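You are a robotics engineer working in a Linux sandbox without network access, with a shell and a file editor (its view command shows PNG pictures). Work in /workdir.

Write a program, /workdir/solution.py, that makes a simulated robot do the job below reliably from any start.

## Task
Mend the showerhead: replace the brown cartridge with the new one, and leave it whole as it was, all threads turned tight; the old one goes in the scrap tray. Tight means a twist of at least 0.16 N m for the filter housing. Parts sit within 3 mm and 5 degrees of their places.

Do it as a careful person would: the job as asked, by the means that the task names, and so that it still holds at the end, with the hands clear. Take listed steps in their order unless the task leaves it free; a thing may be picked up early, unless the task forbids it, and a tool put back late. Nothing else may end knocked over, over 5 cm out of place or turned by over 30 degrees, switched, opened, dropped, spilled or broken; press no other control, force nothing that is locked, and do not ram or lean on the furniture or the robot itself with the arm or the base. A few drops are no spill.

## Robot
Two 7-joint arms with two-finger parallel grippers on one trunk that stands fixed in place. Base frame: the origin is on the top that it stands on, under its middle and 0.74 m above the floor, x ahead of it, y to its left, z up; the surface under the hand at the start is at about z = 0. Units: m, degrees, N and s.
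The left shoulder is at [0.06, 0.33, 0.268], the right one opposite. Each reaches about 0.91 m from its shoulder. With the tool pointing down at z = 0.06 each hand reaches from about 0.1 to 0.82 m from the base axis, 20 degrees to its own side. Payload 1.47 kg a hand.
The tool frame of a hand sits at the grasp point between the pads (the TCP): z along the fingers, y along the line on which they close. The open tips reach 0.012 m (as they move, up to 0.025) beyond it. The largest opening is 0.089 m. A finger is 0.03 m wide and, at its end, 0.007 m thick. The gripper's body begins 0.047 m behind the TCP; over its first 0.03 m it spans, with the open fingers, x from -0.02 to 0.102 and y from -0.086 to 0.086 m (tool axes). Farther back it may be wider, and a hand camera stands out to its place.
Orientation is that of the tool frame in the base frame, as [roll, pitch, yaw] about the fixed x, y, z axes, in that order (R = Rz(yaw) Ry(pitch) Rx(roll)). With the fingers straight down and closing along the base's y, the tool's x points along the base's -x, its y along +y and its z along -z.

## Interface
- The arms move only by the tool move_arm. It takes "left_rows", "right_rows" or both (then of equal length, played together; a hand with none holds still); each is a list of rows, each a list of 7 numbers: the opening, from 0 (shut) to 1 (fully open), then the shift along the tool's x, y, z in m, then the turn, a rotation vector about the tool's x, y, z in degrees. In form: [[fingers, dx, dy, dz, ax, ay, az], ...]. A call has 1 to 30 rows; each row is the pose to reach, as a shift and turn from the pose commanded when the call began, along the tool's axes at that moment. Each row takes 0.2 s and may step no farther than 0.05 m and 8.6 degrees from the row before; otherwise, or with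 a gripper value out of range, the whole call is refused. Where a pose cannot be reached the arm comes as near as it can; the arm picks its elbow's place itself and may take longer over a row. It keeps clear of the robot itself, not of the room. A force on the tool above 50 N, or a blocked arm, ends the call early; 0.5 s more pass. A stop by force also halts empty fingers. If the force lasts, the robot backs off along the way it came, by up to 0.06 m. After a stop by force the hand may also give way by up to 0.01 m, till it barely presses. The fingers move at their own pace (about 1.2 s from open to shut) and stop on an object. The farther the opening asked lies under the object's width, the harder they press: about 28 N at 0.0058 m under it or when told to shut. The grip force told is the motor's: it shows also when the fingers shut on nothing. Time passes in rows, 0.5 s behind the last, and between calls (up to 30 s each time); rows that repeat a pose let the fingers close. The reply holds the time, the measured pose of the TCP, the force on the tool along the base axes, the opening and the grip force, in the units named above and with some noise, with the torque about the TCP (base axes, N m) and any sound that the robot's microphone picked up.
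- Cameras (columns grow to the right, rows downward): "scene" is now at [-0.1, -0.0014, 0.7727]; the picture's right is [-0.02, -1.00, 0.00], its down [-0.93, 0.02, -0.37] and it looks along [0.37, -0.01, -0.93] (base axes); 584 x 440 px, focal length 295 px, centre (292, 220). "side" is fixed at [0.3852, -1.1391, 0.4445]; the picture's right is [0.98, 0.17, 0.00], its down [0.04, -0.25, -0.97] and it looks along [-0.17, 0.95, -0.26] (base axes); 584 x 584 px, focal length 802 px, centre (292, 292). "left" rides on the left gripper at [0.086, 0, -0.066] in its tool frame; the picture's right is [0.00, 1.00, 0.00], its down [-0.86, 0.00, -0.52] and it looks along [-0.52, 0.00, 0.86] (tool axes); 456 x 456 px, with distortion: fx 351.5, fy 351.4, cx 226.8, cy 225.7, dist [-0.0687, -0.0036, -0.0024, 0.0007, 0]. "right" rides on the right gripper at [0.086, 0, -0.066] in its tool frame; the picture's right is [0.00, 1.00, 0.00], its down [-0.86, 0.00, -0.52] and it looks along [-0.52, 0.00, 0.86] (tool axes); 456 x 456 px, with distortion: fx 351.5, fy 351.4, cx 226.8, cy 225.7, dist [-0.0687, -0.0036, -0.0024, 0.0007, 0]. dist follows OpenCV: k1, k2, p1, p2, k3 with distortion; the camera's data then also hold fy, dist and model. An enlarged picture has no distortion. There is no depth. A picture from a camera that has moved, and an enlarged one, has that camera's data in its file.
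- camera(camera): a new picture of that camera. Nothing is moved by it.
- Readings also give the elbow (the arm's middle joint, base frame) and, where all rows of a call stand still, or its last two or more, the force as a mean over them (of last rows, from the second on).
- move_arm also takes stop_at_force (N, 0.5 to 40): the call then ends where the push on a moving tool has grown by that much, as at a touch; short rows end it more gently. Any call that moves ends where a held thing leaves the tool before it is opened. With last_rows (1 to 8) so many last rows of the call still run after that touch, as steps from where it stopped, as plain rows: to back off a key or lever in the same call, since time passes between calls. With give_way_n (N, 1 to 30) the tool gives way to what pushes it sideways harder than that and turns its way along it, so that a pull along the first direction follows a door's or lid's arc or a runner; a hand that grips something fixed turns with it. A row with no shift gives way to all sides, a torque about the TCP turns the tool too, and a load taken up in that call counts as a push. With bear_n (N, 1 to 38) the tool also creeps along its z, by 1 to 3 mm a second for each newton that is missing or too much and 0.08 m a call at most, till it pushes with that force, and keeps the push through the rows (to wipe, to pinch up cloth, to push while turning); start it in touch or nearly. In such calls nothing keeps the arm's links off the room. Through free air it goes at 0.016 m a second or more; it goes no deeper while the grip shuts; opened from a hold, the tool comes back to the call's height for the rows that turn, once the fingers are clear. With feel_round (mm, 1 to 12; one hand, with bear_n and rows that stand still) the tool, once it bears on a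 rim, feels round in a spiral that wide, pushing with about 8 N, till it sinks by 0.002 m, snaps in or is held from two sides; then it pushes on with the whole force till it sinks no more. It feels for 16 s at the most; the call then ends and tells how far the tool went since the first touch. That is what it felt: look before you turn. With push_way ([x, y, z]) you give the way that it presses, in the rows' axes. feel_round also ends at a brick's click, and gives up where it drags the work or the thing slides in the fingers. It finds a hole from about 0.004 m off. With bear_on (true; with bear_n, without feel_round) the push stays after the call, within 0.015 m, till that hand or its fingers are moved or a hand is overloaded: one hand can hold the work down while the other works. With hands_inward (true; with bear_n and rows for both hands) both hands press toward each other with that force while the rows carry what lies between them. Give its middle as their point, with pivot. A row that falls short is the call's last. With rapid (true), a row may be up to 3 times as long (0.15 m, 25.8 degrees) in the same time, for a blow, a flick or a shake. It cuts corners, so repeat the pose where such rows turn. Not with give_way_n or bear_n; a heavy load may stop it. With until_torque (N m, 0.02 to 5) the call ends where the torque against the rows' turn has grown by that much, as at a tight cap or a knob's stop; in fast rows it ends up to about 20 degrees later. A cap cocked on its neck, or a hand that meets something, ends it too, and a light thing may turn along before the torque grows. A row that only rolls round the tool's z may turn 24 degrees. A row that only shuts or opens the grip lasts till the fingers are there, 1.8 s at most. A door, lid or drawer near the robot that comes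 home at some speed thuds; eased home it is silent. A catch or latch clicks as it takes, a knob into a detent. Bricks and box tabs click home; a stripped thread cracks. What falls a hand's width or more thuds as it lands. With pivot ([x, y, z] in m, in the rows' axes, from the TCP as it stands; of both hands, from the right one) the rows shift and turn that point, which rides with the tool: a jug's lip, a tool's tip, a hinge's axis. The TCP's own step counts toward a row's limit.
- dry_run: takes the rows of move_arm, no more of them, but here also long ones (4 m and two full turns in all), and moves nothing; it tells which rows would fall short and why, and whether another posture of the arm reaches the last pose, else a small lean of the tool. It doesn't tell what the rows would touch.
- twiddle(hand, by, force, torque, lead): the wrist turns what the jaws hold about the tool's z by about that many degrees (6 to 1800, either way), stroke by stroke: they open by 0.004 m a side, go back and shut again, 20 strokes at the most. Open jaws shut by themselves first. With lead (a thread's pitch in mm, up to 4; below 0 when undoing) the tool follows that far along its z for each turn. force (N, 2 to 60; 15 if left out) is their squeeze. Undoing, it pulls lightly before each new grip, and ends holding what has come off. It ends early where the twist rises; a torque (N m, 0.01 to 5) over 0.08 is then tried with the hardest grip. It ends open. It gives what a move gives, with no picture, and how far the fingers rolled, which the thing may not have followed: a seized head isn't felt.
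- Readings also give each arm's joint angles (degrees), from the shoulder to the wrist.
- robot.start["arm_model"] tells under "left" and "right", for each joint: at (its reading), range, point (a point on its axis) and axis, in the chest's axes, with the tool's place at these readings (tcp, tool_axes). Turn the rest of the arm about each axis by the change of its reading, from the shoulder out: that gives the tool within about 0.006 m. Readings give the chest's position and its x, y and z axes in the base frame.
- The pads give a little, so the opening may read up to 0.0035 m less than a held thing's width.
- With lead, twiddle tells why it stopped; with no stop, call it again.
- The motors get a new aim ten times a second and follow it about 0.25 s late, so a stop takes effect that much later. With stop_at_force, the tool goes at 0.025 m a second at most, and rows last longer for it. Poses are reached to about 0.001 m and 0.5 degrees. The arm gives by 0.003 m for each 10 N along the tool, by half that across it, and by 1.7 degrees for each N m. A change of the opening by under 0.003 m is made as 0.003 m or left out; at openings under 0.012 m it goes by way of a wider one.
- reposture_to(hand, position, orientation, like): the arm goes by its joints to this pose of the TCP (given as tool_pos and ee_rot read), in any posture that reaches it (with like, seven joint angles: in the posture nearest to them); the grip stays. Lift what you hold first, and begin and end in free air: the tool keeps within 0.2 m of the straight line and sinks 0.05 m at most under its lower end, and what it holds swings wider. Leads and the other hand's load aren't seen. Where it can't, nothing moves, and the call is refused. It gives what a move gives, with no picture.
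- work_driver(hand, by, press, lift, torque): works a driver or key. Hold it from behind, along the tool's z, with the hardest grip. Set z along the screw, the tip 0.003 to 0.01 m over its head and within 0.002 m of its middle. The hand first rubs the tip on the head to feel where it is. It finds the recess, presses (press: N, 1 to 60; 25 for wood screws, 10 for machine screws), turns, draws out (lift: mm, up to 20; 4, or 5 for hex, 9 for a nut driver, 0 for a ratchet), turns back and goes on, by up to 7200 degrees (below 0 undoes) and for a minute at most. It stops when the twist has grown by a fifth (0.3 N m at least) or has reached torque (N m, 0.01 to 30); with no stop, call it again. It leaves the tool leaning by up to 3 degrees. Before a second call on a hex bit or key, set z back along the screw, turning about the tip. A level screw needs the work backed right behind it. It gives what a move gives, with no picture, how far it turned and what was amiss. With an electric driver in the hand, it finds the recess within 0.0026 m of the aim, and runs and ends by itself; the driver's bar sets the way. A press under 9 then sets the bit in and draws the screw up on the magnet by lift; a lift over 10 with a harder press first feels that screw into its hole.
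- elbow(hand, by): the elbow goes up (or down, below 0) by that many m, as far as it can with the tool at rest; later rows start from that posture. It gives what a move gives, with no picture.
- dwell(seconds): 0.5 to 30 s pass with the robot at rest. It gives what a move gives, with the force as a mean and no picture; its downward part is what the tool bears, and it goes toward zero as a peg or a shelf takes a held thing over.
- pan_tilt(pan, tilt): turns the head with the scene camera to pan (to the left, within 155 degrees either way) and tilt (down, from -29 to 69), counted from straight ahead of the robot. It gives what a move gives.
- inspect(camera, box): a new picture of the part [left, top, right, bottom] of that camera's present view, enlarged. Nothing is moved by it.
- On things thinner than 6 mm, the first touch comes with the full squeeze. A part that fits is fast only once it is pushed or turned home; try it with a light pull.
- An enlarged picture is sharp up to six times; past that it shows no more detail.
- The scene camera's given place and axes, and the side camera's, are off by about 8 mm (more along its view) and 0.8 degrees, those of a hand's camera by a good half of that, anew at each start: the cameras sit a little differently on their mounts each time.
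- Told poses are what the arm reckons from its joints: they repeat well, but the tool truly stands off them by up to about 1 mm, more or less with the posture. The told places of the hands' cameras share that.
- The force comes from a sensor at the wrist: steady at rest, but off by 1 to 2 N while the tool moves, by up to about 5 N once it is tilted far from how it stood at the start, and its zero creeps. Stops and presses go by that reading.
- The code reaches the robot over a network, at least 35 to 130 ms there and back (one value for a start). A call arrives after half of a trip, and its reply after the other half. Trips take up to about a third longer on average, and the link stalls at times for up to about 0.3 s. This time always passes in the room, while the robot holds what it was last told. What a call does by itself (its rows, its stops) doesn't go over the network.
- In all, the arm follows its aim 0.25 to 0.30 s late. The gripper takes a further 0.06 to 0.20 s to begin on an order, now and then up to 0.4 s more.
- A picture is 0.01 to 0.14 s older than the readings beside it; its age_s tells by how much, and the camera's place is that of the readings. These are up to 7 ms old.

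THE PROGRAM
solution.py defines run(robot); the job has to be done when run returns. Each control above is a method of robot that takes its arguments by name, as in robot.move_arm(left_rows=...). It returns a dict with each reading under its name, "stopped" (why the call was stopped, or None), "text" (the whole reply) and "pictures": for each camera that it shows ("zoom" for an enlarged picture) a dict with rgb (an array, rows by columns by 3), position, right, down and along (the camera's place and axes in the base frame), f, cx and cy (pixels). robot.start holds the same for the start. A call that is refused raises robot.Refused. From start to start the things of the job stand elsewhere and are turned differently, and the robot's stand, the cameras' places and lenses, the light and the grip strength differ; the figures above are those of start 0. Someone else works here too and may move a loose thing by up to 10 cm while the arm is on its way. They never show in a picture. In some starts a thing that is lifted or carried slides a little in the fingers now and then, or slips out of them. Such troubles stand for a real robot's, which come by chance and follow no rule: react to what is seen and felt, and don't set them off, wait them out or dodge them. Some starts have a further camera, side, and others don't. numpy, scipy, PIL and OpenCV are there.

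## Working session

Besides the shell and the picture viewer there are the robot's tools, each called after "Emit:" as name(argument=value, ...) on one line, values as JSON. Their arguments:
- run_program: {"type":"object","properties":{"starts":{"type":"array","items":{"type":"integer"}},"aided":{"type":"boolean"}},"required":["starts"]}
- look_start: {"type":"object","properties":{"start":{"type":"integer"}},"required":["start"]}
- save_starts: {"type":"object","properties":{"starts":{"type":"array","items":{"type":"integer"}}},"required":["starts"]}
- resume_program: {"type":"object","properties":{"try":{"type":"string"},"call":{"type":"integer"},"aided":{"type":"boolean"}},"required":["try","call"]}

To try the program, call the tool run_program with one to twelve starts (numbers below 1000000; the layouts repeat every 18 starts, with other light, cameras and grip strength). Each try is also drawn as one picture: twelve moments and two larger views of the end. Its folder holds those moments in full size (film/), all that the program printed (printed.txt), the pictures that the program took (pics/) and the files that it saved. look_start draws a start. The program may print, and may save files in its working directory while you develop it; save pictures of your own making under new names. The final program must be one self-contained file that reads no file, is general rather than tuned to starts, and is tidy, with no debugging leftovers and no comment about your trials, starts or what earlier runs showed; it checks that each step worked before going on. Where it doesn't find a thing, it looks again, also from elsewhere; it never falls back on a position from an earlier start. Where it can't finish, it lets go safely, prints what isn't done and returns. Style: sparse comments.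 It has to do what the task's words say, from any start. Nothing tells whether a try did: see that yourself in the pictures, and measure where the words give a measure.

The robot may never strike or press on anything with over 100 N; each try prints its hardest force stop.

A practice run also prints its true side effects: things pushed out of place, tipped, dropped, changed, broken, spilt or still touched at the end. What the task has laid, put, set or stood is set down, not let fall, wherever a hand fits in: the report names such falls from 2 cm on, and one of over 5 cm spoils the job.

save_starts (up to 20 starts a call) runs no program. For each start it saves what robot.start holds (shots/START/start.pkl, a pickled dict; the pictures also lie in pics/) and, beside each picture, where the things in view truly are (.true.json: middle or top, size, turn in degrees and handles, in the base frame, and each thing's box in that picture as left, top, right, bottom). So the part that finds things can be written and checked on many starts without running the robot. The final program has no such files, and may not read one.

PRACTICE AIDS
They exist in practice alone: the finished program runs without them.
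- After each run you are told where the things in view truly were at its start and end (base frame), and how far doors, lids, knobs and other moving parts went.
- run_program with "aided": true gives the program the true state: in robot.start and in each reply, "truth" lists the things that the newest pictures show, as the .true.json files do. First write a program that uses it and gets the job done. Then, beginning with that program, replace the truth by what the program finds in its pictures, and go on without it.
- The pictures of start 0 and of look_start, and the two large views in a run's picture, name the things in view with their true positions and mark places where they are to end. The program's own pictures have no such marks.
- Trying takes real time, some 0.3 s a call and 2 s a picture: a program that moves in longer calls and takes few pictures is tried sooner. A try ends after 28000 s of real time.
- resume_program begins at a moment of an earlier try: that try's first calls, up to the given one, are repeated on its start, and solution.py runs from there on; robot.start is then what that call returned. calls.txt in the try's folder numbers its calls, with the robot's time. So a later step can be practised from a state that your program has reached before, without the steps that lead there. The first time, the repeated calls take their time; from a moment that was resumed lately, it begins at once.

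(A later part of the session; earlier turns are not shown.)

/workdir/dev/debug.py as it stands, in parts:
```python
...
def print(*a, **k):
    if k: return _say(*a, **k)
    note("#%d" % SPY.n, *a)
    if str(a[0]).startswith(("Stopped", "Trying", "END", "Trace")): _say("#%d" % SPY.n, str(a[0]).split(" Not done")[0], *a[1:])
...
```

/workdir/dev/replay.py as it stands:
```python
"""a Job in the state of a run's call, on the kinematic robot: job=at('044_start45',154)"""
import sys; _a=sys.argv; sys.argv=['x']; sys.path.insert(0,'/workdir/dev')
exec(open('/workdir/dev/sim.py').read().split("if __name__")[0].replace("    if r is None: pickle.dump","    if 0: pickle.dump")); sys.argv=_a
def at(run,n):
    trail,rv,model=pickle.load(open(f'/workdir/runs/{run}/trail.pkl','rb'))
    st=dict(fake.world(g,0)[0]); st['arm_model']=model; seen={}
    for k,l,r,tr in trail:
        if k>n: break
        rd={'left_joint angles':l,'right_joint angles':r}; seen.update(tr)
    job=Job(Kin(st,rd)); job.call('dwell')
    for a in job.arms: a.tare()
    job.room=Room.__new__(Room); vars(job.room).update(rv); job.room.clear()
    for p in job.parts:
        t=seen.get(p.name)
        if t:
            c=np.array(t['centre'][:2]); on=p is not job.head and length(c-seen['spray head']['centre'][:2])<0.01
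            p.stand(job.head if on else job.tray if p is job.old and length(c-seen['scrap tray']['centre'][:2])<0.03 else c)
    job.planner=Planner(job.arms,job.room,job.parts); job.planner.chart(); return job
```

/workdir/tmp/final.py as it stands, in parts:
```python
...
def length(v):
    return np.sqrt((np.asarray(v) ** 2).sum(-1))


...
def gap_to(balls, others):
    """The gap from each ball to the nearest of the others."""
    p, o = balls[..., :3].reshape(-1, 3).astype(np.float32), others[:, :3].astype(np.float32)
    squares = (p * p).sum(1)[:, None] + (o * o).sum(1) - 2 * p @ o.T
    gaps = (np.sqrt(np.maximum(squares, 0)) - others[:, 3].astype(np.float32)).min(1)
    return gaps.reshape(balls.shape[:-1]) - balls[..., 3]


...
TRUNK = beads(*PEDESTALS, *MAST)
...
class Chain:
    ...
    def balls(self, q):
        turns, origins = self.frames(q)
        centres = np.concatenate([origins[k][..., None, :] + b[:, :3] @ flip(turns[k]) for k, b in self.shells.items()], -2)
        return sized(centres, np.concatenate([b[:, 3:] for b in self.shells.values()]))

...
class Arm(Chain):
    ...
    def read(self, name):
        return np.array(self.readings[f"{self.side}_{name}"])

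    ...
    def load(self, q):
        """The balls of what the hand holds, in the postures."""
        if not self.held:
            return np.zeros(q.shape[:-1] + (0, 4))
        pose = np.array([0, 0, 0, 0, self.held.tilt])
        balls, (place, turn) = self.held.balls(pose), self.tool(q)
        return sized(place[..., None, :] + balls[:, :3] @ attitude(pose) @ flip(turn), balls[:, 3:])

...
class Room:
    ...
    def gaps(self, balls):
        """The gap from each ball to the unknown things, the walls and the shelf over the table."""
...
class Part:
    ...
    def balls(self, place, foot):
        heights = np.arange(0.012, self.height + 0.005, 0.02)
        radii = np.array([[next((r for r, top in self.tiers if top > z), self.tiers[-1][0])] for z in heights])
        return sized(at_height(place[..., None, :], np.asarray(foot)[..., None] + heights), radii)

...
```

Emit:
run_program(starts=[109,110,111,112,113,116,118,120,121,122,123,125], aided=true)

```text
start 109: the program ran to its end; ended at 939 s after 670 calls; force stops 0; side effects: none; picture: runs/045_start109/film.png
truly, at the start (base frame, m): spray head middle [0.159, -0.202, 0.028], turned -75.0 degrees; new cartridge middle [0.246, -0.527, 0.027], turned -54.0 degrees; filter housing middle [0.159, -0.202, 0.088], turned -75.0 degrees; scrap tray top [0.171, 0.067, 0.004], turned -119.0 degrees; leaflet middle [0.475, -0.295, 0.133], turned -95.0 degrees; pen pot middle [0.365, 0.03, 0.05], turned -97.0 degrees; pen pot middle [0.585, 0.33, 0.05], turned -99.0 degrees; face tissues box middle [0.585, -0.83, 0.06], turned -81.0 degrees
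truly, at the end (base frame, m): spray head middle [0.159, -0.2, 0.028], turned -15.0 degrees; new cartridge middle [0.159, -0.199, 0.051], turned 17.0 degrees; vitamin cartridge middle [0.159, -0.199, 0.084], turned 31.0 degrees; strainer middle [0.16, -0.199, 0.098], turned 31.0 degrees; filter housing middle [0.159, -0.2, 0.088], turned 126.0 degrees; brown cartridge middle [0.173, 0.066, 0.031], turned -14.0 degrees; scrap tray top [0.171, 0.067, 0.004], turned -119.0 degrees; pen pot middle [0.365, 0.03, 0.05], turned -97.0 degrees; leaflet middle [0.475, -0.295, 0.133], turned -95.0 degrees; scrap tray middle [0.171, 0.067, 0.011], turned -119.0 degrees
#362 Trying again: the new cartridge has moved.

start 110: the program ran to its end; ended at 963 s after 678 calls; force stops 0; side effects: none; picture: runs/045_start110/film.png
truly, at the start (base frame, m): spray head middle [0.155, 0.225, 0.028], turned -91.0 degrees; new cartridge middle [0.247, 0.025, 0.027], turned -167.0 degrees; filter housing middle [0.155, 0.225, 0.088], turned -91.0 degrees; scrap tray top [0.226, 0.478, 0.004], turned -87.0 degrees; pen pot middle [0.365, 0.53, 0.05], turned -97.0 degrees; leaflet middle [0.418, 0.227, 0.133], turned -89.0 degrees; scrap tray middle [0.226, 0.478, 0.011], turned -87.0 degrees
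truly, at the end (base frame, m): spray head middle [0.151, 0.227, 0.028], turned 82.0 degrees; new cartridge middle [0.152, 0.227, 0.051], turned 114.0 degrees; filter housing middle [0.151, 0.227, 0.088], turned -90.0 degrees; brown cartridge middle [0.217, 0.482, 0.031], turned 145.0 degrees; scrap tray top [0.226, 0.478, 0.004], turned -87.0 degrees; pen pot middle [0.365, 0.53, 0.05], turned -97.0 degrees; leaflet middle [0.418, 0.227, 0.133], turned -89.0 degrees; scrap tray middle [0.226, 0.478, 0.011], turned -87.0 degrees; pen pot middle [0.585, 0.83, 0.05], turned -99.0 degrees
#469 Trying again: the filter housing slipped out of the fingers.

start 111: the program ran to its end; ended at 454 s after 310 calls; force stops 0; side effects: none; picture: runs/045_start111/film.png
truly, at the start (base frame, m): spray head middle [0.109, -0.151, 0.028], turned -122.0 degrees; new cartridge middle [0.254, -0.403, 0.027], turned 122.0 degrees; filter housing middle [0.109, -0.151, 0.088], turned -122.0 degrees; scrap tray top [0.211, 0.051, 0.004], turned -57.0 degrees; pen pot middle [0.365, 0.03, 0.05], turned -97.0 degrees; leaflet middle [0.469, -0.258, 0.133], turned -96.0 degrees; scrap tray middle [0.211, 0.051, 0.011], turned -57.0 degrees
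truly, at the end (base frame, m): spray head middle [0.109, -0.15, 0.028], turned -107.0 degrees; new cartridge middle [0.321, -0.386, 0.027], turned 124.0 degrees; vitamin cartridge middle [0.221, -0.17, 0.012], turned -119.0 degrees; strainer middle [0.221, -0.17, 0.026], turned -119.0 degrees; filter housing middle [0.251, -0.26, 0.044], turned 74.0 degrees; brown cartridge middle [0.211, 0.052, 0.031], turned -11.0 degrees; scrap tray top [0.211, 0.051, 0.004], turned -57.0 degrees; scrap tray middle [0.211, 0.051, 0.011], turned -57.0 degrees; pen pot middle [0.365, 0.03, 0.05], turned -97.0 degrees; leaflet middle [0.469, -0.258, 0.133], turned -96.0 degrees
#276 Trying again: the new cartridge has moved.
#280 Trying again: no hand can get at the new cartridge.
#284 Trying again: no hand can get at the new cartridge.
#288 Trying again: no hand can get at the new cartridge.
#292 Trying again: no hand can get at the new cartridge.
#296 Trying again: no hand can get at the new cartridge.
#300 Trying again: no hand can get at the new cartridge.
#304 Stopped: no hand can get at the new cartridge.

start 112: the program ran to its end; ended at 945 s after 627 calls; force stops 0; side effects: none; picture: runs/045_start112/film.png
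truly, at the start (base frame, m): spray head middle [0.198, 0.268, 0.028], turned -129.0 degrees; new cartridge middle [0.098, 0.121, 0.027], turned -39.0 degrees; filter housing middle [0.198, 0.268, 0.088], turned -129.0 degrees; pen pot middle [0.365, 0.53, 0.05], turned -97.0 degrees; leaflet middle [0.438, 0.2, 0.133], turned -82.0 degrees; scrap tray middle [0.095, 0.516, 0.011], turned -79.0 degrees; face tissues box middle [0.585, -0.33, 0.06], turned -81.0 degrees
truly, at the end (base frame, m): spray head middle [0.201, 0.268, 0.028], turned 115.0 degrees; new cartridge middle [0.201, 0.267, 0.051], turned -117.0 degrees; filter housing middle [0.201, 0.268, 0.088], turned -119.0 degrees; brown cartridge middle [0.093, 0.516, 0.031], turned 168.0 degrees; scrap tray top [0.095, 0.516, 0.004], turned -79.0 degrees; pen pot middle [0.365, 0.53, 0.05], turned -97.0 degrees; leaflet middle [0.438, 0.2, 0.133], turned -82.0 degrees; pen pot middle [0.585, 0.83, 0.05], turned -99.0 degrees; scrap tray middle [0.095, 0.516, 0.011], turned -79.0 degrees

start 113: the program ran to its end; ended at 1089 s after 798 calls; force stops 0; side effects: none; picture: runs/045_start113/film.png
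truly, at the start (base frame, m): spray head middle [0.049, 0.172, 0.028], turned -120.0 degrees; new cartridge middle [0.154, 0.02, 0.027], turned -168.0 degrees; filter housing middle [0.049, 0.172, 0.088], turned -120.0 degrees; scrap tray top [0.29, 0.368, 0.004], turned -118.0 degrees; pen pot middle [0.421, 0.187, 0.05], turned -142.0 degrees; leaflet middle [0.278, -0.091, 0.133], turned -140.0 degrees; scrap tray middle [0.29, 0.368, 0.011], turned -118.0 degrees; pen pot middle [0.788, 0.244, 0.05], turned -144.0 degrees
truly, at the end (base frame, m): spray head middle [0.049, 0.168, 0.028], turned -91.0 degrees; new cartridge middle [0.049, 0.168, 0.051], turned -91.0 degrees; filter housing middle [0.049, 0.168, 0.088], turned 11.0 degrees; brown cartridge middle [0.292, 0.37, 0.031], turned -39.0 degrees; scrap tray top [0.29, 0.368, 0.004], turned -118.0 degrees; pen pot middle [0.788, 0.244, 0.05], turned -144.0 degrees; pen pot middle [0.421, 0.187, 0.05], turned -142.0 degrees; leaflet middle [0.278, -0.091, 0.133], turned -140.0 degrees; scrap tray middle [0.29, 0.368, 0.011], turned -118.0 degrees
#45 Trying again: the right arm was stopped: stopped (left hand): the arm was blocked (arm near the other arm); the commanded pose is now the measured one.

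start 116: the simulator could not run this start; take another

start 118: the program ran to its end; ended at 969 s after 656 calls; force stops 0; side effects: none; picture: runs/045_start118/film.png
truly, at the start (base frame, m): spray head middle [0.187, 0.247, 0.028], turned -71.0 degrees; new cartridge middle [0.276, 0.002, 0.027], turned -178.0 degrees; filter housing middle [0.187, 0.247, 0.088], turned -71.0 degrees; scrap tray top [0.21, 0.478, 0.004], turned -102.0 degrees; leaflet middle [0.475, 0.18, 0.133], turned -82.0 degrees; pen pot middle [0.365, 0.53, 0.05], turned -97.0 degrees; scrap tray middle [0.21, 0.478, 0.011], turned -102.0 degrees
truly, at the end (base frame, m): spray head middle [0.188, 0.248, 0.028], turned -71.0 degrees; new cartridge middle [0.188, 0.247, 0.051], turned -142.0 degrees; vitamin cartridge middle [0.188, 0.248, 0.084], turned -97.0 degrees; strainer middle [0.188, 0.248, 0.098], turned -103.0 degrees; filter housing middle [0.188, 0.248, 0.088], turned 159.0 degrees; brown cartridge middle [0.213, 0.477, 0.031], turned 62.0 degrees; scrap tray top [0.21, 0.478, 0.004], turned -102.0 degrees; leaflet middle [0.475, 0.18, 0.133], turned -82.0 degrees; scrap tray middle [0.21, 0.478, 0.011], turned -102.0 degrees; pen pot middle [0.365, 0.53, 0.05], turned -97.0 degrees

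start 120: the program ran to its end; ended at 793 s after 548 calls; force stops 0; side effects: none; picture: runs/045_start120/film.png
truly, at the start (base frame, m): spray head middle [0.123, 0.178, 0.028], turned -9.0 degrees; new cartridge middle [0.248, 0.201, 0.027], turned -72.0 degrees; filter housing middle [0.123, 0.178, 0.088], turned -9.0 degrees; scrap tray top [0.204, 0.461, 0.004], turned -130.0 degrees; pen pot middle [0.365, 0.53, 0.05], turned -97.0 degrees; leaflet middle [0.439, 0.206, 0.133], turned -97.0 degrees; scrap tray middle [0.204, 0.461, 0.011], turned -130.0 degrees
truly, at the end (base frame, m): spray head middle [0.194, 0.012, 0.028], turned -63.0 degrees; new cartridge middle [0.194, 0.013, 0.051], turned -108.0 degrees; vitamin cartridge middle [0.275, -0.141, 0.012], turned 165.0 degrees; strainer middle [0.108, 0.126, 0.008], turned -26.0 degrees; filter housing middle [0.101, -0.142, 0.044], turned 104.0 degrees; brown cartridge middle [0.204, 0.46, 0.031], turned -39.0 degrees; scrap tray top [0.204, 0.461, 0.004], turned -130.0 degrees; pen pot middle [0.365, 0.53, 0.05], turned -97.0 degrees; pen pot middle [0.585, 0.83, 0.05], turned -99.0 degrees; leaflet middle [0.439, 0.206, 0.133], turned -97.0 degrees; scrap tray middle [0.204, 0.461, 0.011], turned -130.0 degrees
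#272 Trying again: the two hands did not get to the brown cartridge.
#421 Trying again: the vitamin cartridge has moved.
#440 Trying again: the vitamin cartridge has moved.
#455 Trying again: the vitamin cartridge has moved.
#470 Trying again: the vitamin cartridge has moved.
#487 Trying again: the vitamin cartridge has moved.
#504 Trying again: the vitamin cartridge has moved.
#523 Trying again: the vitamin cartridge has moved.
#542 Stopped: the vitamin cartridge has moved.

start 121: the program ran to its end; ended at 877 s after 613 calls; force stops 0; side effects: none; picture: runs/045_start121/film.png
truly, at the start (base frame, m): spray head middle [0.195, -0.346, 0.028], turned -107.0 degrees; new cartridge middle [0.2, -0.459, 0.027], turned -6.0 degrees; filter housing middle [0.195, -0.346, 0.088], turned -107.0 degrees; scrap tray top [0.136, -0.121, 0.004], turned 12.0 degrees; pen pot middle [0.365, 0.03, 0.05], turned -97.0 degrees; leaflet middle [0.459, -0.3, 0.133], turned -107.0 degrees; scrap tray middle [0.136, -0.121, 0.011], turned 12.0 degrees
truly, at the end (base frame, m): spray head middle [0.195, -0.345, 0.028], turned 113.0 degrees; new cartridge middle [0.195, -0.345, 0.051], turned -40.0 degrees; filter housing middle [0.195, -0.345, 0.088], turned -104.0 degrees; brown cartridge middle [0.136, -0.121, 0.031], turned -100.0 degrees; leaflet middle [0.459, -0.3, 0.133], turned -107.0 degrees; scrap tray middle [0.136, -0.121, 0.011], turned 12.0 degrees; face tissues box middle [0.585, -0.83, 0.06], turned -81.0 degrees

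start 122: the program ran to its end; ended at 886 s after 633 calls; force stops 0; side effects: none; picture: runs/045_start122/film.png
truly, at the start (base frame, m): spray head middle [0.207, 0.291, 0.028], turned -72.0 degrees; new cartridge middle [0.241, 0.042, 0.027], turned 40.0 degrees; filter housing middle [0.207, 0.291, 0.088], turned -72.0 degrees; scrap tray top [0.109, 0.541, 0.004], turned -84.0 degrees; pen pot middle [0.365, 0.53, 0.05], turned -97.0 degrees; leaflet middle [0.434, 0.245, 0.133], turned -89.0 degrees; scrap tray middle [0.109, 0.541, 0.011], turned -84.0 degrees
truly, at the end (base frame, m): spray head middle [0.207, 0.287, 0.028], turned -52.0 degrees; new cartridge middle [0.207, 0.287, 0.051], turned 51.0 degrees; filter housing middle [0.207, 0.287, 0.088], turned 121.0 degrees; brown cartridge middle [0.106, 0.543, 0.031], turned -143.0 degrees; scrap tray top [0.109, 0.541, 0.004], turned -84.0 degrees; pen pot middle [0.365, 0.53, 0.05], turned -97.0 degrees; leaflet middle [0.434, 0.245, 0.133], turned -89.0 degrees; pen pot middle [0.585, 0.83, 0.05], turned -99.0 degrees; scrap tray middle [0.109, 0.541, 0.011], turned -84.0 degrees
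#172 Trying again: the filter housing slipped out of the fingers.

start 123: the program ran to its end; ended at 962 s after 675 calls; force stops 0; side effects: none; picture: runs/045_start123/film.png
truly, at the start (base frame, m): spray head middle [0.169, 0.213, 0.028], turned -11.0 degrees; new cartridge middle [0.177, -0.042, 0.027], turned 136.0 degrees; filter housing middle [0.169, 0.213, 0.088], turned -11.0 degrees; pen pot middle [0.365, 0.53, 0.05], turned -97.0 degrees; leaflet middle [0.398, 0.243, 0.133], turned -80.0 degrees; scrap tray middle [0.103, 0.554, 0.011], turned -59.0 degrees
truly, at the end (base frame, m): spray head middle [0.173, 0.214, 0.028], turned 74.0 degrees; new cartridge middle [0.173, 0.213, 0.051], turned -138.0 degrees; filter housing middle [0.173, 0.214, 0.088], turned -142.0 degrees; brown cartridge middle [0.103, 0.555, 0.031], turned 98.0 degrees; scrap tray top [0.103, 0.555, 0.004], turned -59.0 degrees; leaflet middle [0.398, 0.243, 0.133], turned -80.0 degrees; pen pot middle [0.365, 0.53, 0.05], turned -97.0 degrees; scrap tray middle [0.103, 0.555, 0.011], turned -59.0 degrees

start 125: the program ran to its end; ended at 950 s after 626 calls; force stops 0; side effects: none; picture: runs/045_start125/film.png
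truly, at the start (base frame, m): spray head middle [0.079, 0.144, 0.028], turned -123.0 degrees; new cartridge middle [0.216, 0.087, 0.027], turned 152.0 degrees; filter housing middle [0.079, 0.144, 0.088], turned -123.0 degrees; scrap tray top [0.219, 0.329, 0.004], turned -38.0 degrees; leaflet middle [0.474, 0.186, 0.133], turned -89.0 degrees; pen pot middle [0.365, 0.53, 0.05], turned -97.0 degrees; face tissues box middle [0.585, -0.33, 0.06], turned -81.0 degrees; scrap tray middle [0.219, 0.329, 0.011], turned -38.0 degrees
truly, at the end (base frame, m): spray head middle [0.083, 0.148, 0.028], turned -149.0 degrees; new cartridge middle [0.083, 0.148, 0.051], turned 126.0 degrees; filter housing middle [0.083, 0.148, 0.088], turned 40.0 degrees; brown cartridge middle [0.22, 0.327, 0.031], turned 10.0 degrees; scrap tray top [0.219, 0.329, 0.004], turned -38.0 degrees; scrap tray middle [0.219, 0.329, 0.011], turned -38.0 degrees; leaflet middle [0.474, 0.186, 0.133], turned -89.0 degrees
```

```bash
cd /workdir && f() { sed 's/array//g; s/  */ /g; s/reposture_to it found no way there; nothing moved//' | cut -c1-230; }; sed -n '/#26[0-9]/,/#284/p' runs/045_start111/log.txt | f; echo ====; grep -v route runs/045_start120/log.txt | sed -n '/vitamin/,/#470/p' | f; echo ====; sed -n '1,/#60 /p' runs/045_start113/log.txt | f | tail -n 22 | head -30; grep -A3 SLIP runs/045*/log.txt | f
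```

```text
#266 begin right [ 0.2557 -0.4052 0.1904 131.8 -0. ] dq 1.0 ease 0.019 None
#267 locate new cartridge right [ 0.2534 -0.4032] err [-0.6 -0.2] z 0.248 0
#269 locate new cartridge right None err None z 0.140 0
#269 route right 4 0.2s
#276 locate new cartridge right [ 0.322 -0.3858] err [1. 0.2] z 0.474 0
#276 Trying again: the new cartridge has moved.
#280 transfer new cartridge None 0.0s
#280 Trying again: no hand can get at the new cartridge.
#284 transfer new cartridge None 0.0s
====
#204 transfer vitamin cartridge ('right', ([0.1 , 0.13]), 'tilt', 0, '', 'ease 0.039', ([120., 120., 120., 156., 192., 192., 192.]), ([0.19 , 0.0985, 0.1195, 0.1195, 0.1195, 0.0265, 0.19 ])) 5.1s
#223 begin right [ 0.1889 0.0128 0.1901 -239.7998 -0.1 ] dq 2.0 ease 0.039 None
#224 locate spray head right [0.1891 0.0134] err [-0.9 1.4] z 0.256 0
#228 locate spray head right [0.1893 0.0128] err [-0.7 0.8] z 0.204 0
#231 transfer vitamin cartridge ('right', ([0.1 , 0.13]), 'tilt', 0, '', 'ease 0.025', ([-240., -240., -216., -192., -192., -192.]), ([0.0985, 0.1195, 0.1195, 0.1195, 0.0265, 0.19 ])) 0.1s
#248 land right vitamin cartridge z 0.0265 d 7.4 [ 0.3 -1.9 2.7]
#252 locate vitamin cartridge right [0.106 0.1269] err [-169. 267.9] z 0.256 180
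#267 begin left [ 0.1849 0.0172 0.1906 -587.9261 15.1 ] dq 1.0 ease 0.031 None
#271 begin right [ 0.2494 -0.0543 0.1601 -408.289 44.7004] dq 3.0 ease 0.031 None
#272 locate spray head left [0.1929 0.0136] err [-1.1 0.6] z 0.231 0
#272 Trying again: the two hands did not get to the brown cartridge.
#281 begin left [ 0.1901 0.0188 0.1903 -599.9739 15.1 ] dq 2.0 ease 0.017 None
#285 begin right [ 0.2379 -0.0644 0.1597 -420.0162 45.2007] dq 1.0 ease 0.017 None
#286 locate spray head left [0.1935 0.0144] err [-0.5 1.4] z 0.231 0
#298 land right None z 0.0425 d -1.1 [-0.1 0.3 7.1]
#312 transfer brown cartridge ('left', 'scrap tray', 'tilt', 15.0, 'swing', 'ease 0.012', ([-600., -600.]), ([0.1493, 0.19 ])) 0.4s
#320 begin left [ 0.2052 0.4661 0.1902 -575.8234 14.8002] dq 1.0 ease 0.012 None
#321 locate scrap tray left [0.203 0.4605] err [-1. -0.5] z 0.231 None
 held brown cartridge back,side,z [ -7.9 -0.7 -15.2] tilt 1
#328 land left brown cartridge z 0.0474 d -0.7 [-0.1 -0.5 3.8]
#332 locate brown cartridge left [0.202 0.4607] err [-2. 0.7] z 0.231 0
#332 transfer new cartridge ('right', 'spray head', 'tilt', 0, '', 'ease 0.021', ([132., 132., 132., 114., 96., 96., 96.]), ([0.19 , 0.042, 0.113, 0.113, 0.113, 0.066, 0.19 ])) 0.8s
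#343 begin right [ 0.25 0.2086 0.19 -228.3 0. ] dq 0.0 ease 0.021 None
#344 locate new cartridge right [0.2466 0.2022] err [-1.4 1.2] z 0.255 0
#348 locate new cartridge right [0.2472 0.2022] err [-0.8 1.2] z 0.148 0
#353 transfer new cartridge ('right', 'spray head', 'tilt', 0, '', 'ease 0.024', ([-228., -228., -246., -264., -264., -264.]), ([0.042, 0.113, 0.113, 0.113, 0.066, 0.19 ])) 0.1s
#364 locate spray head right [0.1939 0.0134] err [-0.1 0.4] z 0.179 0
 held new cartridge back,side,z [ -1.2 -0.3 -15.6] tilt 0
#376 land right new cartridge z 0.0790 d 0.9 [-0.9 -5. 16.3]
#386 begin right [ 0.194 0.0134 0.19 -276. -0.1 ] dq 1.0 ease 0.040 None
#387 locate spray head right [0.1939 0.0138] err [-0.1 1.8] z 0.255 0
#400 land right None z 0.1025 d -0.4 [-3.7 -5.6 16.8]
#403 transfer vitamin cartridge ('right', 'spray head', 'tilt', 0, '', 'ease 0.031', ([132., 132., 132., 90., 48., 48., 48.]), ([0.19 , 0.0265, 0.1195, 0.1195, 0.1195, 0.0985, 0.19 ])) 0.8s
#413 begin right [ 0.1057 0.1268 0.1897 -227.6 0.1 ] dq 0.0 ease 0.031 None
#414 locate vitamin cartridge right [0.1066 0.1281] err [-168.4 269.1] z 0.255 180
#417 locate vitamin cartridge right None err None z 0.132 None
#421 locate vitamin cartridge right [0.1094 0.1307] err [-165.6 271.7] z 0.465 180
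#421 Trying again: the vitamin cartridge has moved.
#425 transfer vitamin cartridge ('right', 'spray head', 'tilt', 0, '', 'ease 0.031', ([168., 168., 168., 120., 72., 72., 72.]), ([0.19 , 0.0265, 0.1195, 0.1195, 0.1195, 0.0985, 0.19 ])) 0.8s
#431 begin right [ 0.1092 0.1306 0.1907 -192.1003 -0.2 ] dq 1.0 ease 0.031 None
#432 locate vitamin cartridge right [0.1056 0.1273] err [-169.4 268.3] z 0.256 180
#436 locate vitamin cartridge right None err None z 0.133 None
#440 locate vitamin cartridge right [0.1094 0.1309] err [-165.6 271.9] z 0.465 180
#440 Trying again: the vitamin cartridge has moved.
#444 transfer vitamin cartridge ('right', 'spray head', 'tilt', 0, '', 'ease 0.031', ([168., 168., 168., 120., 72., 72., 72.]), ([0.19 , 0.0265, 0.1195, 0.1195, 0.1195, 0.0985, 0.19 ])) 0.7s
#450 begin right [ 0.1094 0.1302 0.1891 -192.2003 0.2 ] dq 0.0 ease 0.031 None
#451 locate vitamin cartridge right [0.1058 0.1269] err [-169.2 267.9] z 0.254 180
#455 locate vitamin cartridge right [0.091 0.1299] err None z 0.133 None
#455 Trying again: the vitamin cartridge has moved.
#459 transfer vitamin cartridge ('right', 'spray head', 'tilt', 0, '', 'ease 0.036', ([192., 192., 192., 156., 120., 120., 120.]), ([0.19 , 0.0265, 0.1195, 0.1195, 0.1195, 0.0985, 0.19 ])) 0.6s
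#462 begin right [ 0.0908 0.1295 0.1901 -168. -0.1 ] dq 1.0 ease 0.036 None
#463 locate vitamin cartridge right [0.1056 0.1267] err None z 0.256 None
#466 locate vitamin cartridge right None err None z 0.131 None
#470 locate vitamin cartridge right [0.1094 0.1305] err [-165.6 271.5] z 0.466 180
#470 Trying again: the vitamin cartridge has moved.
#474 transfer vitamin cartridge ('right', 'spray head', 'tilt', 0, '', 'ease 0.031', ([168., 168., 168., 120., 72., 72., 72.]), ([0.19 , 0.0265, 0.1195, 0.1195, 0.1195, 0.0985, 0.19 ])) 0.8s
#478 begin right [ 0.1094 0.1303 0.1898 -191.9 -0. ] dq 0.0 ease 0.031 None
#479 locate vitamin cartridge right [0.1058 0.1267] err [-169.2 267.7] z 0.255 180
#483 locate vitamin cartridge right None err None z 0.131 None
#487 locate vitamin cartridge right [0.1096 0.1307] err [-165.4 271.7] z 0.465 180
#487 Trying again: the vitamin cartridge has moved.
#491 transfer vitamin cartridge ('right', 'spray head', 'tilt', 0, '', 'ease 0.031', ([168., 168., 168., 120., 72., 72., 72.]), ([0.19 , 0.0265, 0.1195, 0.1195, 0.1195, 0.0985, 0.19 ])) 0.8s
#497 begin right [ 0.109 0.1311 0.1903 -192.4 -0. ] dq 1.0 ease 0.031 None
#498 locate vitamin cartridge right [0.1054 0.1269] err [-169.6 267.9] z 0.256 180
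#500 locate vitamin cartridge right None err None z 0.132 None
#504 locate vitamin cartridge right [0.1092 0.1309] err [-165.8 271.9] z 0.465 180
#504 Trying again: the vitamin cartridge has moved.
#508 transfer vitamin cartridge ('right', 'spray head', 'tilt', 0, '', 'ease 0.031', ([168., 168., 168., 120., 72., 72., 72.]), ([0.19 , 0.0265, 0.1195, 0.1195, 0.1195, 0.0985, 0.19 ])) 0.9s
#514 begin right [ 0.1093 0.1302 0.1898 -191.9993 -0.4 ] dq 0.0 ease 0.031 None
#515 locate vitamin cartridge right [0.1058 0.1271] err [-169.2 268.1] z 0.256 180
#519 locate vitamin cartridge right None err None z 0.132 None
#523 locate vitamin cartridge right [0.1096 0.1309] err [-165.4 271.9] z 0.466 180
#523 Trying again: the vitamin cartridge has moved.
#527 transfer vitamin cartridge ('right', 'spray head', 'tilt', 0, '', 'ease 0.031', ([168., 168., 168., 120., 72., 72., 72.]), ([0.19 , 0.0265, 0.1195, 0.1195, 0.1195, 0.0985, 0.19 ])) 0.8s
#533 begin right [ 0.1103 0.1314 0.1898 -191.6 -0. ] dq 1.0 ease 0.031 None
#534 locate vitamin cartridge right [0.1054 0.1271] err [-169.6 268.1] z 0.255 180
#538 locate vitamin cartridge right None err None z 0.132 None
#542 locate vitamin cartridge right [0.1092 0.1315] err [-165.8 272.5] z 0.465 180
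#542 Stopped: the vitamin cartridge has moved. Not done: put back the vitamin cartridge and the strainer; put on the filter housing; screw the filter housing tight; stand the showerhead in its place.
peak MB 270 cpu 93
====
#43 route right 2 0.0s
 #44 reposture_to ['the right forearm leant on something, up to 5 N', 'hardest press of base, trunk or arm so far: 50 N', 'stops so far: 1']
 #45 reposture_to ['hardest press of base, trunk or arm so far: 50 N', 'stops so far: 2', 'stopped (left hand): the arm was blocked (arm near the other arm); the commanded pose is now the measured one']
#45 Trying again: the right arm was stopped: stopped (left hand): the arm was blocked (arm near the other arm); the commanded pose is now the measured one.
 #46 move_arm ['hardest press of base, trunk or arm so far: 50 N', 'stops so far: 2']
 #47 move_arm ['hardest press of base, trunk or arm so far: 50 N', 'stops so far: 2']
 #48 move_arm ['hardest press of base, trunk or arm so far: 50 N', 'stops so far: 2']
 #49 move_arm ['hardest press of base, trunk or arm so far: 50 N', 'stops so far: 2']
#49 bench None [0.0482 0.1672] 0.0s
 #50 move_arm ['hardest press of base, trunk or arm so far: 50 N', 'stops so far: 2']
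#50 route right 4 0.2s
 #51 reposture_to ['hardest press of base, trunk or arm so far: 50 N', 'stops so far: 2']
 #52 reposture_to ['hardest press of base, trunk or arm so far: 50 N', 'stops so far: 2']
 #53 reposture_to ['hardest press of base, trunk or arm so far: 50 N', 'stops so far: 2']
 #54 reposture_to ['hardest press of base, trunk or arm so far: 50 N', 'stops so far: 2']
 #55 move_arm ['hardest press of base, trunk or arm so far: 50 N', 'stops so far: 2']
 #56 move_arm ['hardest press of base, trunk or arm so far: 50 N', 'stops so far: 2']
 #57 move_arm ['hardest press of base, trunk or arm so far: 50 N', 'stops so far: 2']
#57 begin right [ 0.0482 0.1668 0.1898 -155.9 -0. ] dq 3.0 ease 0.015 40
#58 locate spray head right [0.0498 0.1726] err [0.8 0.6] z 0.250 0
 #59 move_arm ['hardest press of base, trunk or arm so far: 50 N', 'stops so far: 2']
 #60 move_arm ['hardest press of base, trunk or arm so far: 50 N', 'stops so far: 2']
runs/045_start110/log.txt:#467 SLIP left filter housing hand [ 0.0403 -0.1694 0.1482 -575.7997 0.2 ] gap 0.018 t 675.8
runs/045_start110/log.txt- left [('strainer', [0.161, -0.138, 0.098], 0, None), ('filter housing', [0.042, -0.16, 0.044], 0, None)]
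runs/045_start110/log.txt- scene [('strainer', [0.161, -0.138, 0.098], 0, None), ('filter housing', [0.042, -0.16, 0.044], 0, None)]
runs/045_start110/log.txt-#469 Trying again: the filter housing slipped out of the fingers.
--
runs/045_start122/log.txt:#170 SLIP right filter housing hand [ 0.2237 0.1649 0.1758 -144.2005 -0.1 ] gap 0.0375 t 272.4
runs/045_start122/log.txt- right [('filter housing', [0.224, 0.164, 0.097], 0, None)]
runs/045_start122/log.txt- scene [('filter housing', [0.224, 0.164, 0.097], 0, None)]
runs/045_start122/log.txt-#172 Trying again: the filter housing slipped out of the fingers.
```

```bash
cd /workdir && f() { sed 's/array//g; s/  */ /g; s/reposture_to it found no way there; nothing moved//' | cut -c1-230; }; head -22 runs/045_start113/log.txt | f; grep -l -E "leant|hardest press" runs/0[34]*/log.txt; grep -c "" runs/045_start113/printed.txt; cat > tmp/t.py <<'EOF'
exec(open('/workdir/dev/replay.py').read())
np.set_printoptions(precision=3,suppress=True,linewidth=220)
trail=pickle.load(open('/workdir/runs/045_start113/trail.pkl','rb'))[0]
job=at('045_start113',44); P=job.planner; L,R=job.arms
for k,l,r,_ in trail:
    if 36<=k<=47:
        l,r=np.array(l),np.array(r); a,b=L.balls(l),R.balls(r); d=length(a[:,None,:3]-b[:,:3])-a[:,None,3]-b[:,3]; i,j=np.unravel_index(d.argmin(),d.shape)
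        print(k,l,r,'gap %.3f'%d.min(),L.link[i],i,R.link[j],j,a[i],b[j],'room',job.room.gaps(a).min().round(3),job.room.gaps(b).min().round(3),'trunk',gap_to(b[R.link>=2],TRUNK).min().round(3))
EOF
cd dev && python ../tmp/t.py 2>&1 | cut -c1-260 | sed 's/  */ /g'; sed -n '40,46p' ../runs/045_start113/calls.txt | cut -c1-330
```

```text
 #12 move_arm ['the right forearm leant on something, up to 53 N', 'hardest press of base, trunk or arm so far: 50 N', 'stops so far: 1', 'stopped in row 2 (right hand): the arm was blocked (forearm on something outside); the comm
#12 route left 2 0.0s
 #13 reposture_to ['the right forearm leant on something, up to 18 N', 'hardest press of base, trunk or arm so far: 50 N', 'stops so far: 1']
 #14 reposture_to ['the right forearm leant on something, up to 17 N', 'hardest press of base, trunk or arm so far: 50 N', 'stops so far: 1']
 #15 reposture_to ['the right forearm leant on something, up to 18 N', 'hardest press of base, trunk or arm so far: 50 N', 'stops so far: 1']
#16 route left 2 0.0s
 #17 reposture_to ['the right forearm leant on something, up to 19 N', 'hardest press of base, trunk or arm so far: 50 N', 'stops so far: 1']
 #18 reposture_to ['the right forearm leant on something, up to 14 N', 'hardest press of base, trunk or arm so far: 50 N', 'stops so far: 1']
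#19 route left 3 0.2s
 #20 reposture_to ['the right forearm leant on something, up to 19 N', 'hardest press of base, trunk or arm so far: 50 N', 'stops so far: 1']
 #21 reposture_to ['the right forearm leant on something, up to 22 N', 'hardest press of base, trunk or arm so far: 50 N', 'stops so far: 1']
 #22 reposture_to ['the right forearm leant on something, up to 19 N', 'hardest press of base, trunk or arm so far: 50 N', 'stops so far: 1']
#23 route left 2 0.0s
 #24 reposture_to ['the right forearm leant on something, up to 17 N', 'hardest press of base, trunk or arm so far: 50 N', 'stops so far: 1']
#25 route left 3 0.0s
 #26 reposture_to ['the right forearm leant on something, up to 18 N', 'hardest press of base, trunk or arm so far: 50 N', 'stops so far: 1']
 #27 reposture_to ['the right forearm leant on something, up to 24 N', 'hardest press of base, trunk or arm so far: 50 N', 'stops so far: 1']
 #28 reposture_to ['the right forearm leant on something, up to 23 N', 'hardest press of base, trunk or arm so far: 50 N', 'stops so far: 1']
#29 route left 3 0.3s
 #30 reposture_to ['the right forearm leant on something, up to 21 N', 'hardest press of base, trunk or arm so far: 50 N', 'stops so far: 1']
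 #31 reposture_to ['the right forearm leant on something, up to 23 N', 'hardest press of base, trunk or arm so far: 50 N', 'stops so far: 1']
 #32 reposture_to ['the right forearm leant on something, up to 22 N', 'hardest press of base, trunk or arm so far: 50 N', 'stops so far: 1']
runs/045_start113/log.txt
1
36 [ 30.2 -35.3 -45.4 112.1 -25.8 85.7 10.3] [ 40.7 19.9 7.6 76.5 -2.5 83.9 -132. ] gap 0.320 6 35 6 35 [0.406 0.491 0.449 0.014] [0.454 0.153 0.379 0.014] room 0.08 -0.005 trunk 0.111
37 [ 30.2 -35.3 -45.4 112.1 -25.8 85.7 10.3] [ 40.7 19.9 7.6 76.5 -2.5 83.9 -132. ] gap 0.320 6 35 6 35 [0.406 0.491 0.449 0.014] [0.454 0.153 0.379 0.014] room 0.08 -0.005 trunk 0.111
38 [ 30.1 -35.3 -45.2 112.2 -25.9 85.7 10.5] [ 40.7 19.9 7.6 76.5 -2.5 83.9 -132. ] gap 0.320 6 35 6 35 [0.406 0.49 0.448 0.014] [0.454 0.153 0.379 0.014] room 0.081 -0.005 trunk 0.111
39 [ 48.5 -30.7 -55.3 106.6 -20.5 87.6 30.9] [ 40.7 19.9 7.6 76.6 -2.5 83.9 -132. ] gap 0.269 6 35 6 35 [0.476 0.441 0.444 0.014] [0.454 0.153 0.378 0.014] room 0.071 -0.005 trunk 0.111
40 [ 71.1 -27.7 -67.8 100.4 -17. 91. 53. ] [ 40.7 19.9 7.6 76.5 -2.5 83.9 -132. ] gap 0.214 6 43 6 35 [0.51 0.388 0.362 0.014] [0.454 0.153 0.379 0.014] room 0.087 -0.005 trunk 0.111
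41 [ 99.7 -30.3 -92.4 89.6 -14.5 93.3 56.6] [ 40.7 19.9 7.6 76.5 -2.5 83.9 -132. ] gap 0.206 6 40 6 35 [0.513 0.381 0.437 0.022] [0.454 0.153 0.379 0.014] room 0.062 -0.005 trunk 0.111
42 [ 124. -32.4 -112.9 79. -12. 95. 59.8] [ 40.7 19.9 7.6 76.5 -2.5 83.9 -132. ] gap 0.188 6 40 6 35 [0.565 0.344 0.413 0.022] [0.454 0.153 0.379 0.014] room 0.054 -0.005 trunk 0.111
43 [ 147.7 -32.4 -133.7 68.4 -8.1 96.2 61.9] [ 40.7 19.9 7.6 76.5 -2.5 83.9 -132.1] gap 0.166 6 40 6 35 [0.603 0.286 0.408 0.022] [0.454 0.153 0.379 0.014] room 0.067 -0.005 trunk 0.111
44 [ 147.5 -32.3 -133.6 68.6 -8.1 96.1 61.9] [ 52.4 14.2 17.9 95.5 -3.4 71.1 -120.6] gap 0.126 1 5 6 35 [0.114 0.364 0.369 0.048] [0.247 0.242 0.315 0.014] room 0.066 0.016 trunk 0.11
45 [ 147.6 -32.4 -133.6 68.5 -8.1 96.1 61.9] [ 52.3 12.2 25.3 100.1 -2.5 68.2 -117.8] gap 0.077 1 5 6 35 [0.114 0.364 0.369 0.048] [0.171 0.252 0.31 0.014] room 0.067 0.03 trunk 0.075
46 [ 147.5 -32.4 -133.5 68.5 -8.1 96.1 61.9] [ 51.7 12.4 24.3 99.8 -2.7 68.3 -117.8] gap 0.087 1 5 6 35 [0.114 0.365 0.369 0.048] [0.187 0.25 0.309 0.014] room 0.067 0.027 trunk 0.089
47 [ 147.5 -32.4 -133.5 68.5 -8.1 96.1 61.9] [ 51.7 12.4 24.3 99.8 -2.7 68.3 -117.8] gap 0.087 1 5 6 35 [0.114 0.365 0.369 0.048] [0.187 0.25 0.309 0.014] room 0.067 0.027 trunk 0.089
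40 84.7 s reposture_to
41 86.1 s reposture_to
42 87.4 s reposture_to
43 88.8 s reposture_to
44 90.0 s reposture_to
45 91.1 s reposture_to
46 92.2 s move_arm
```

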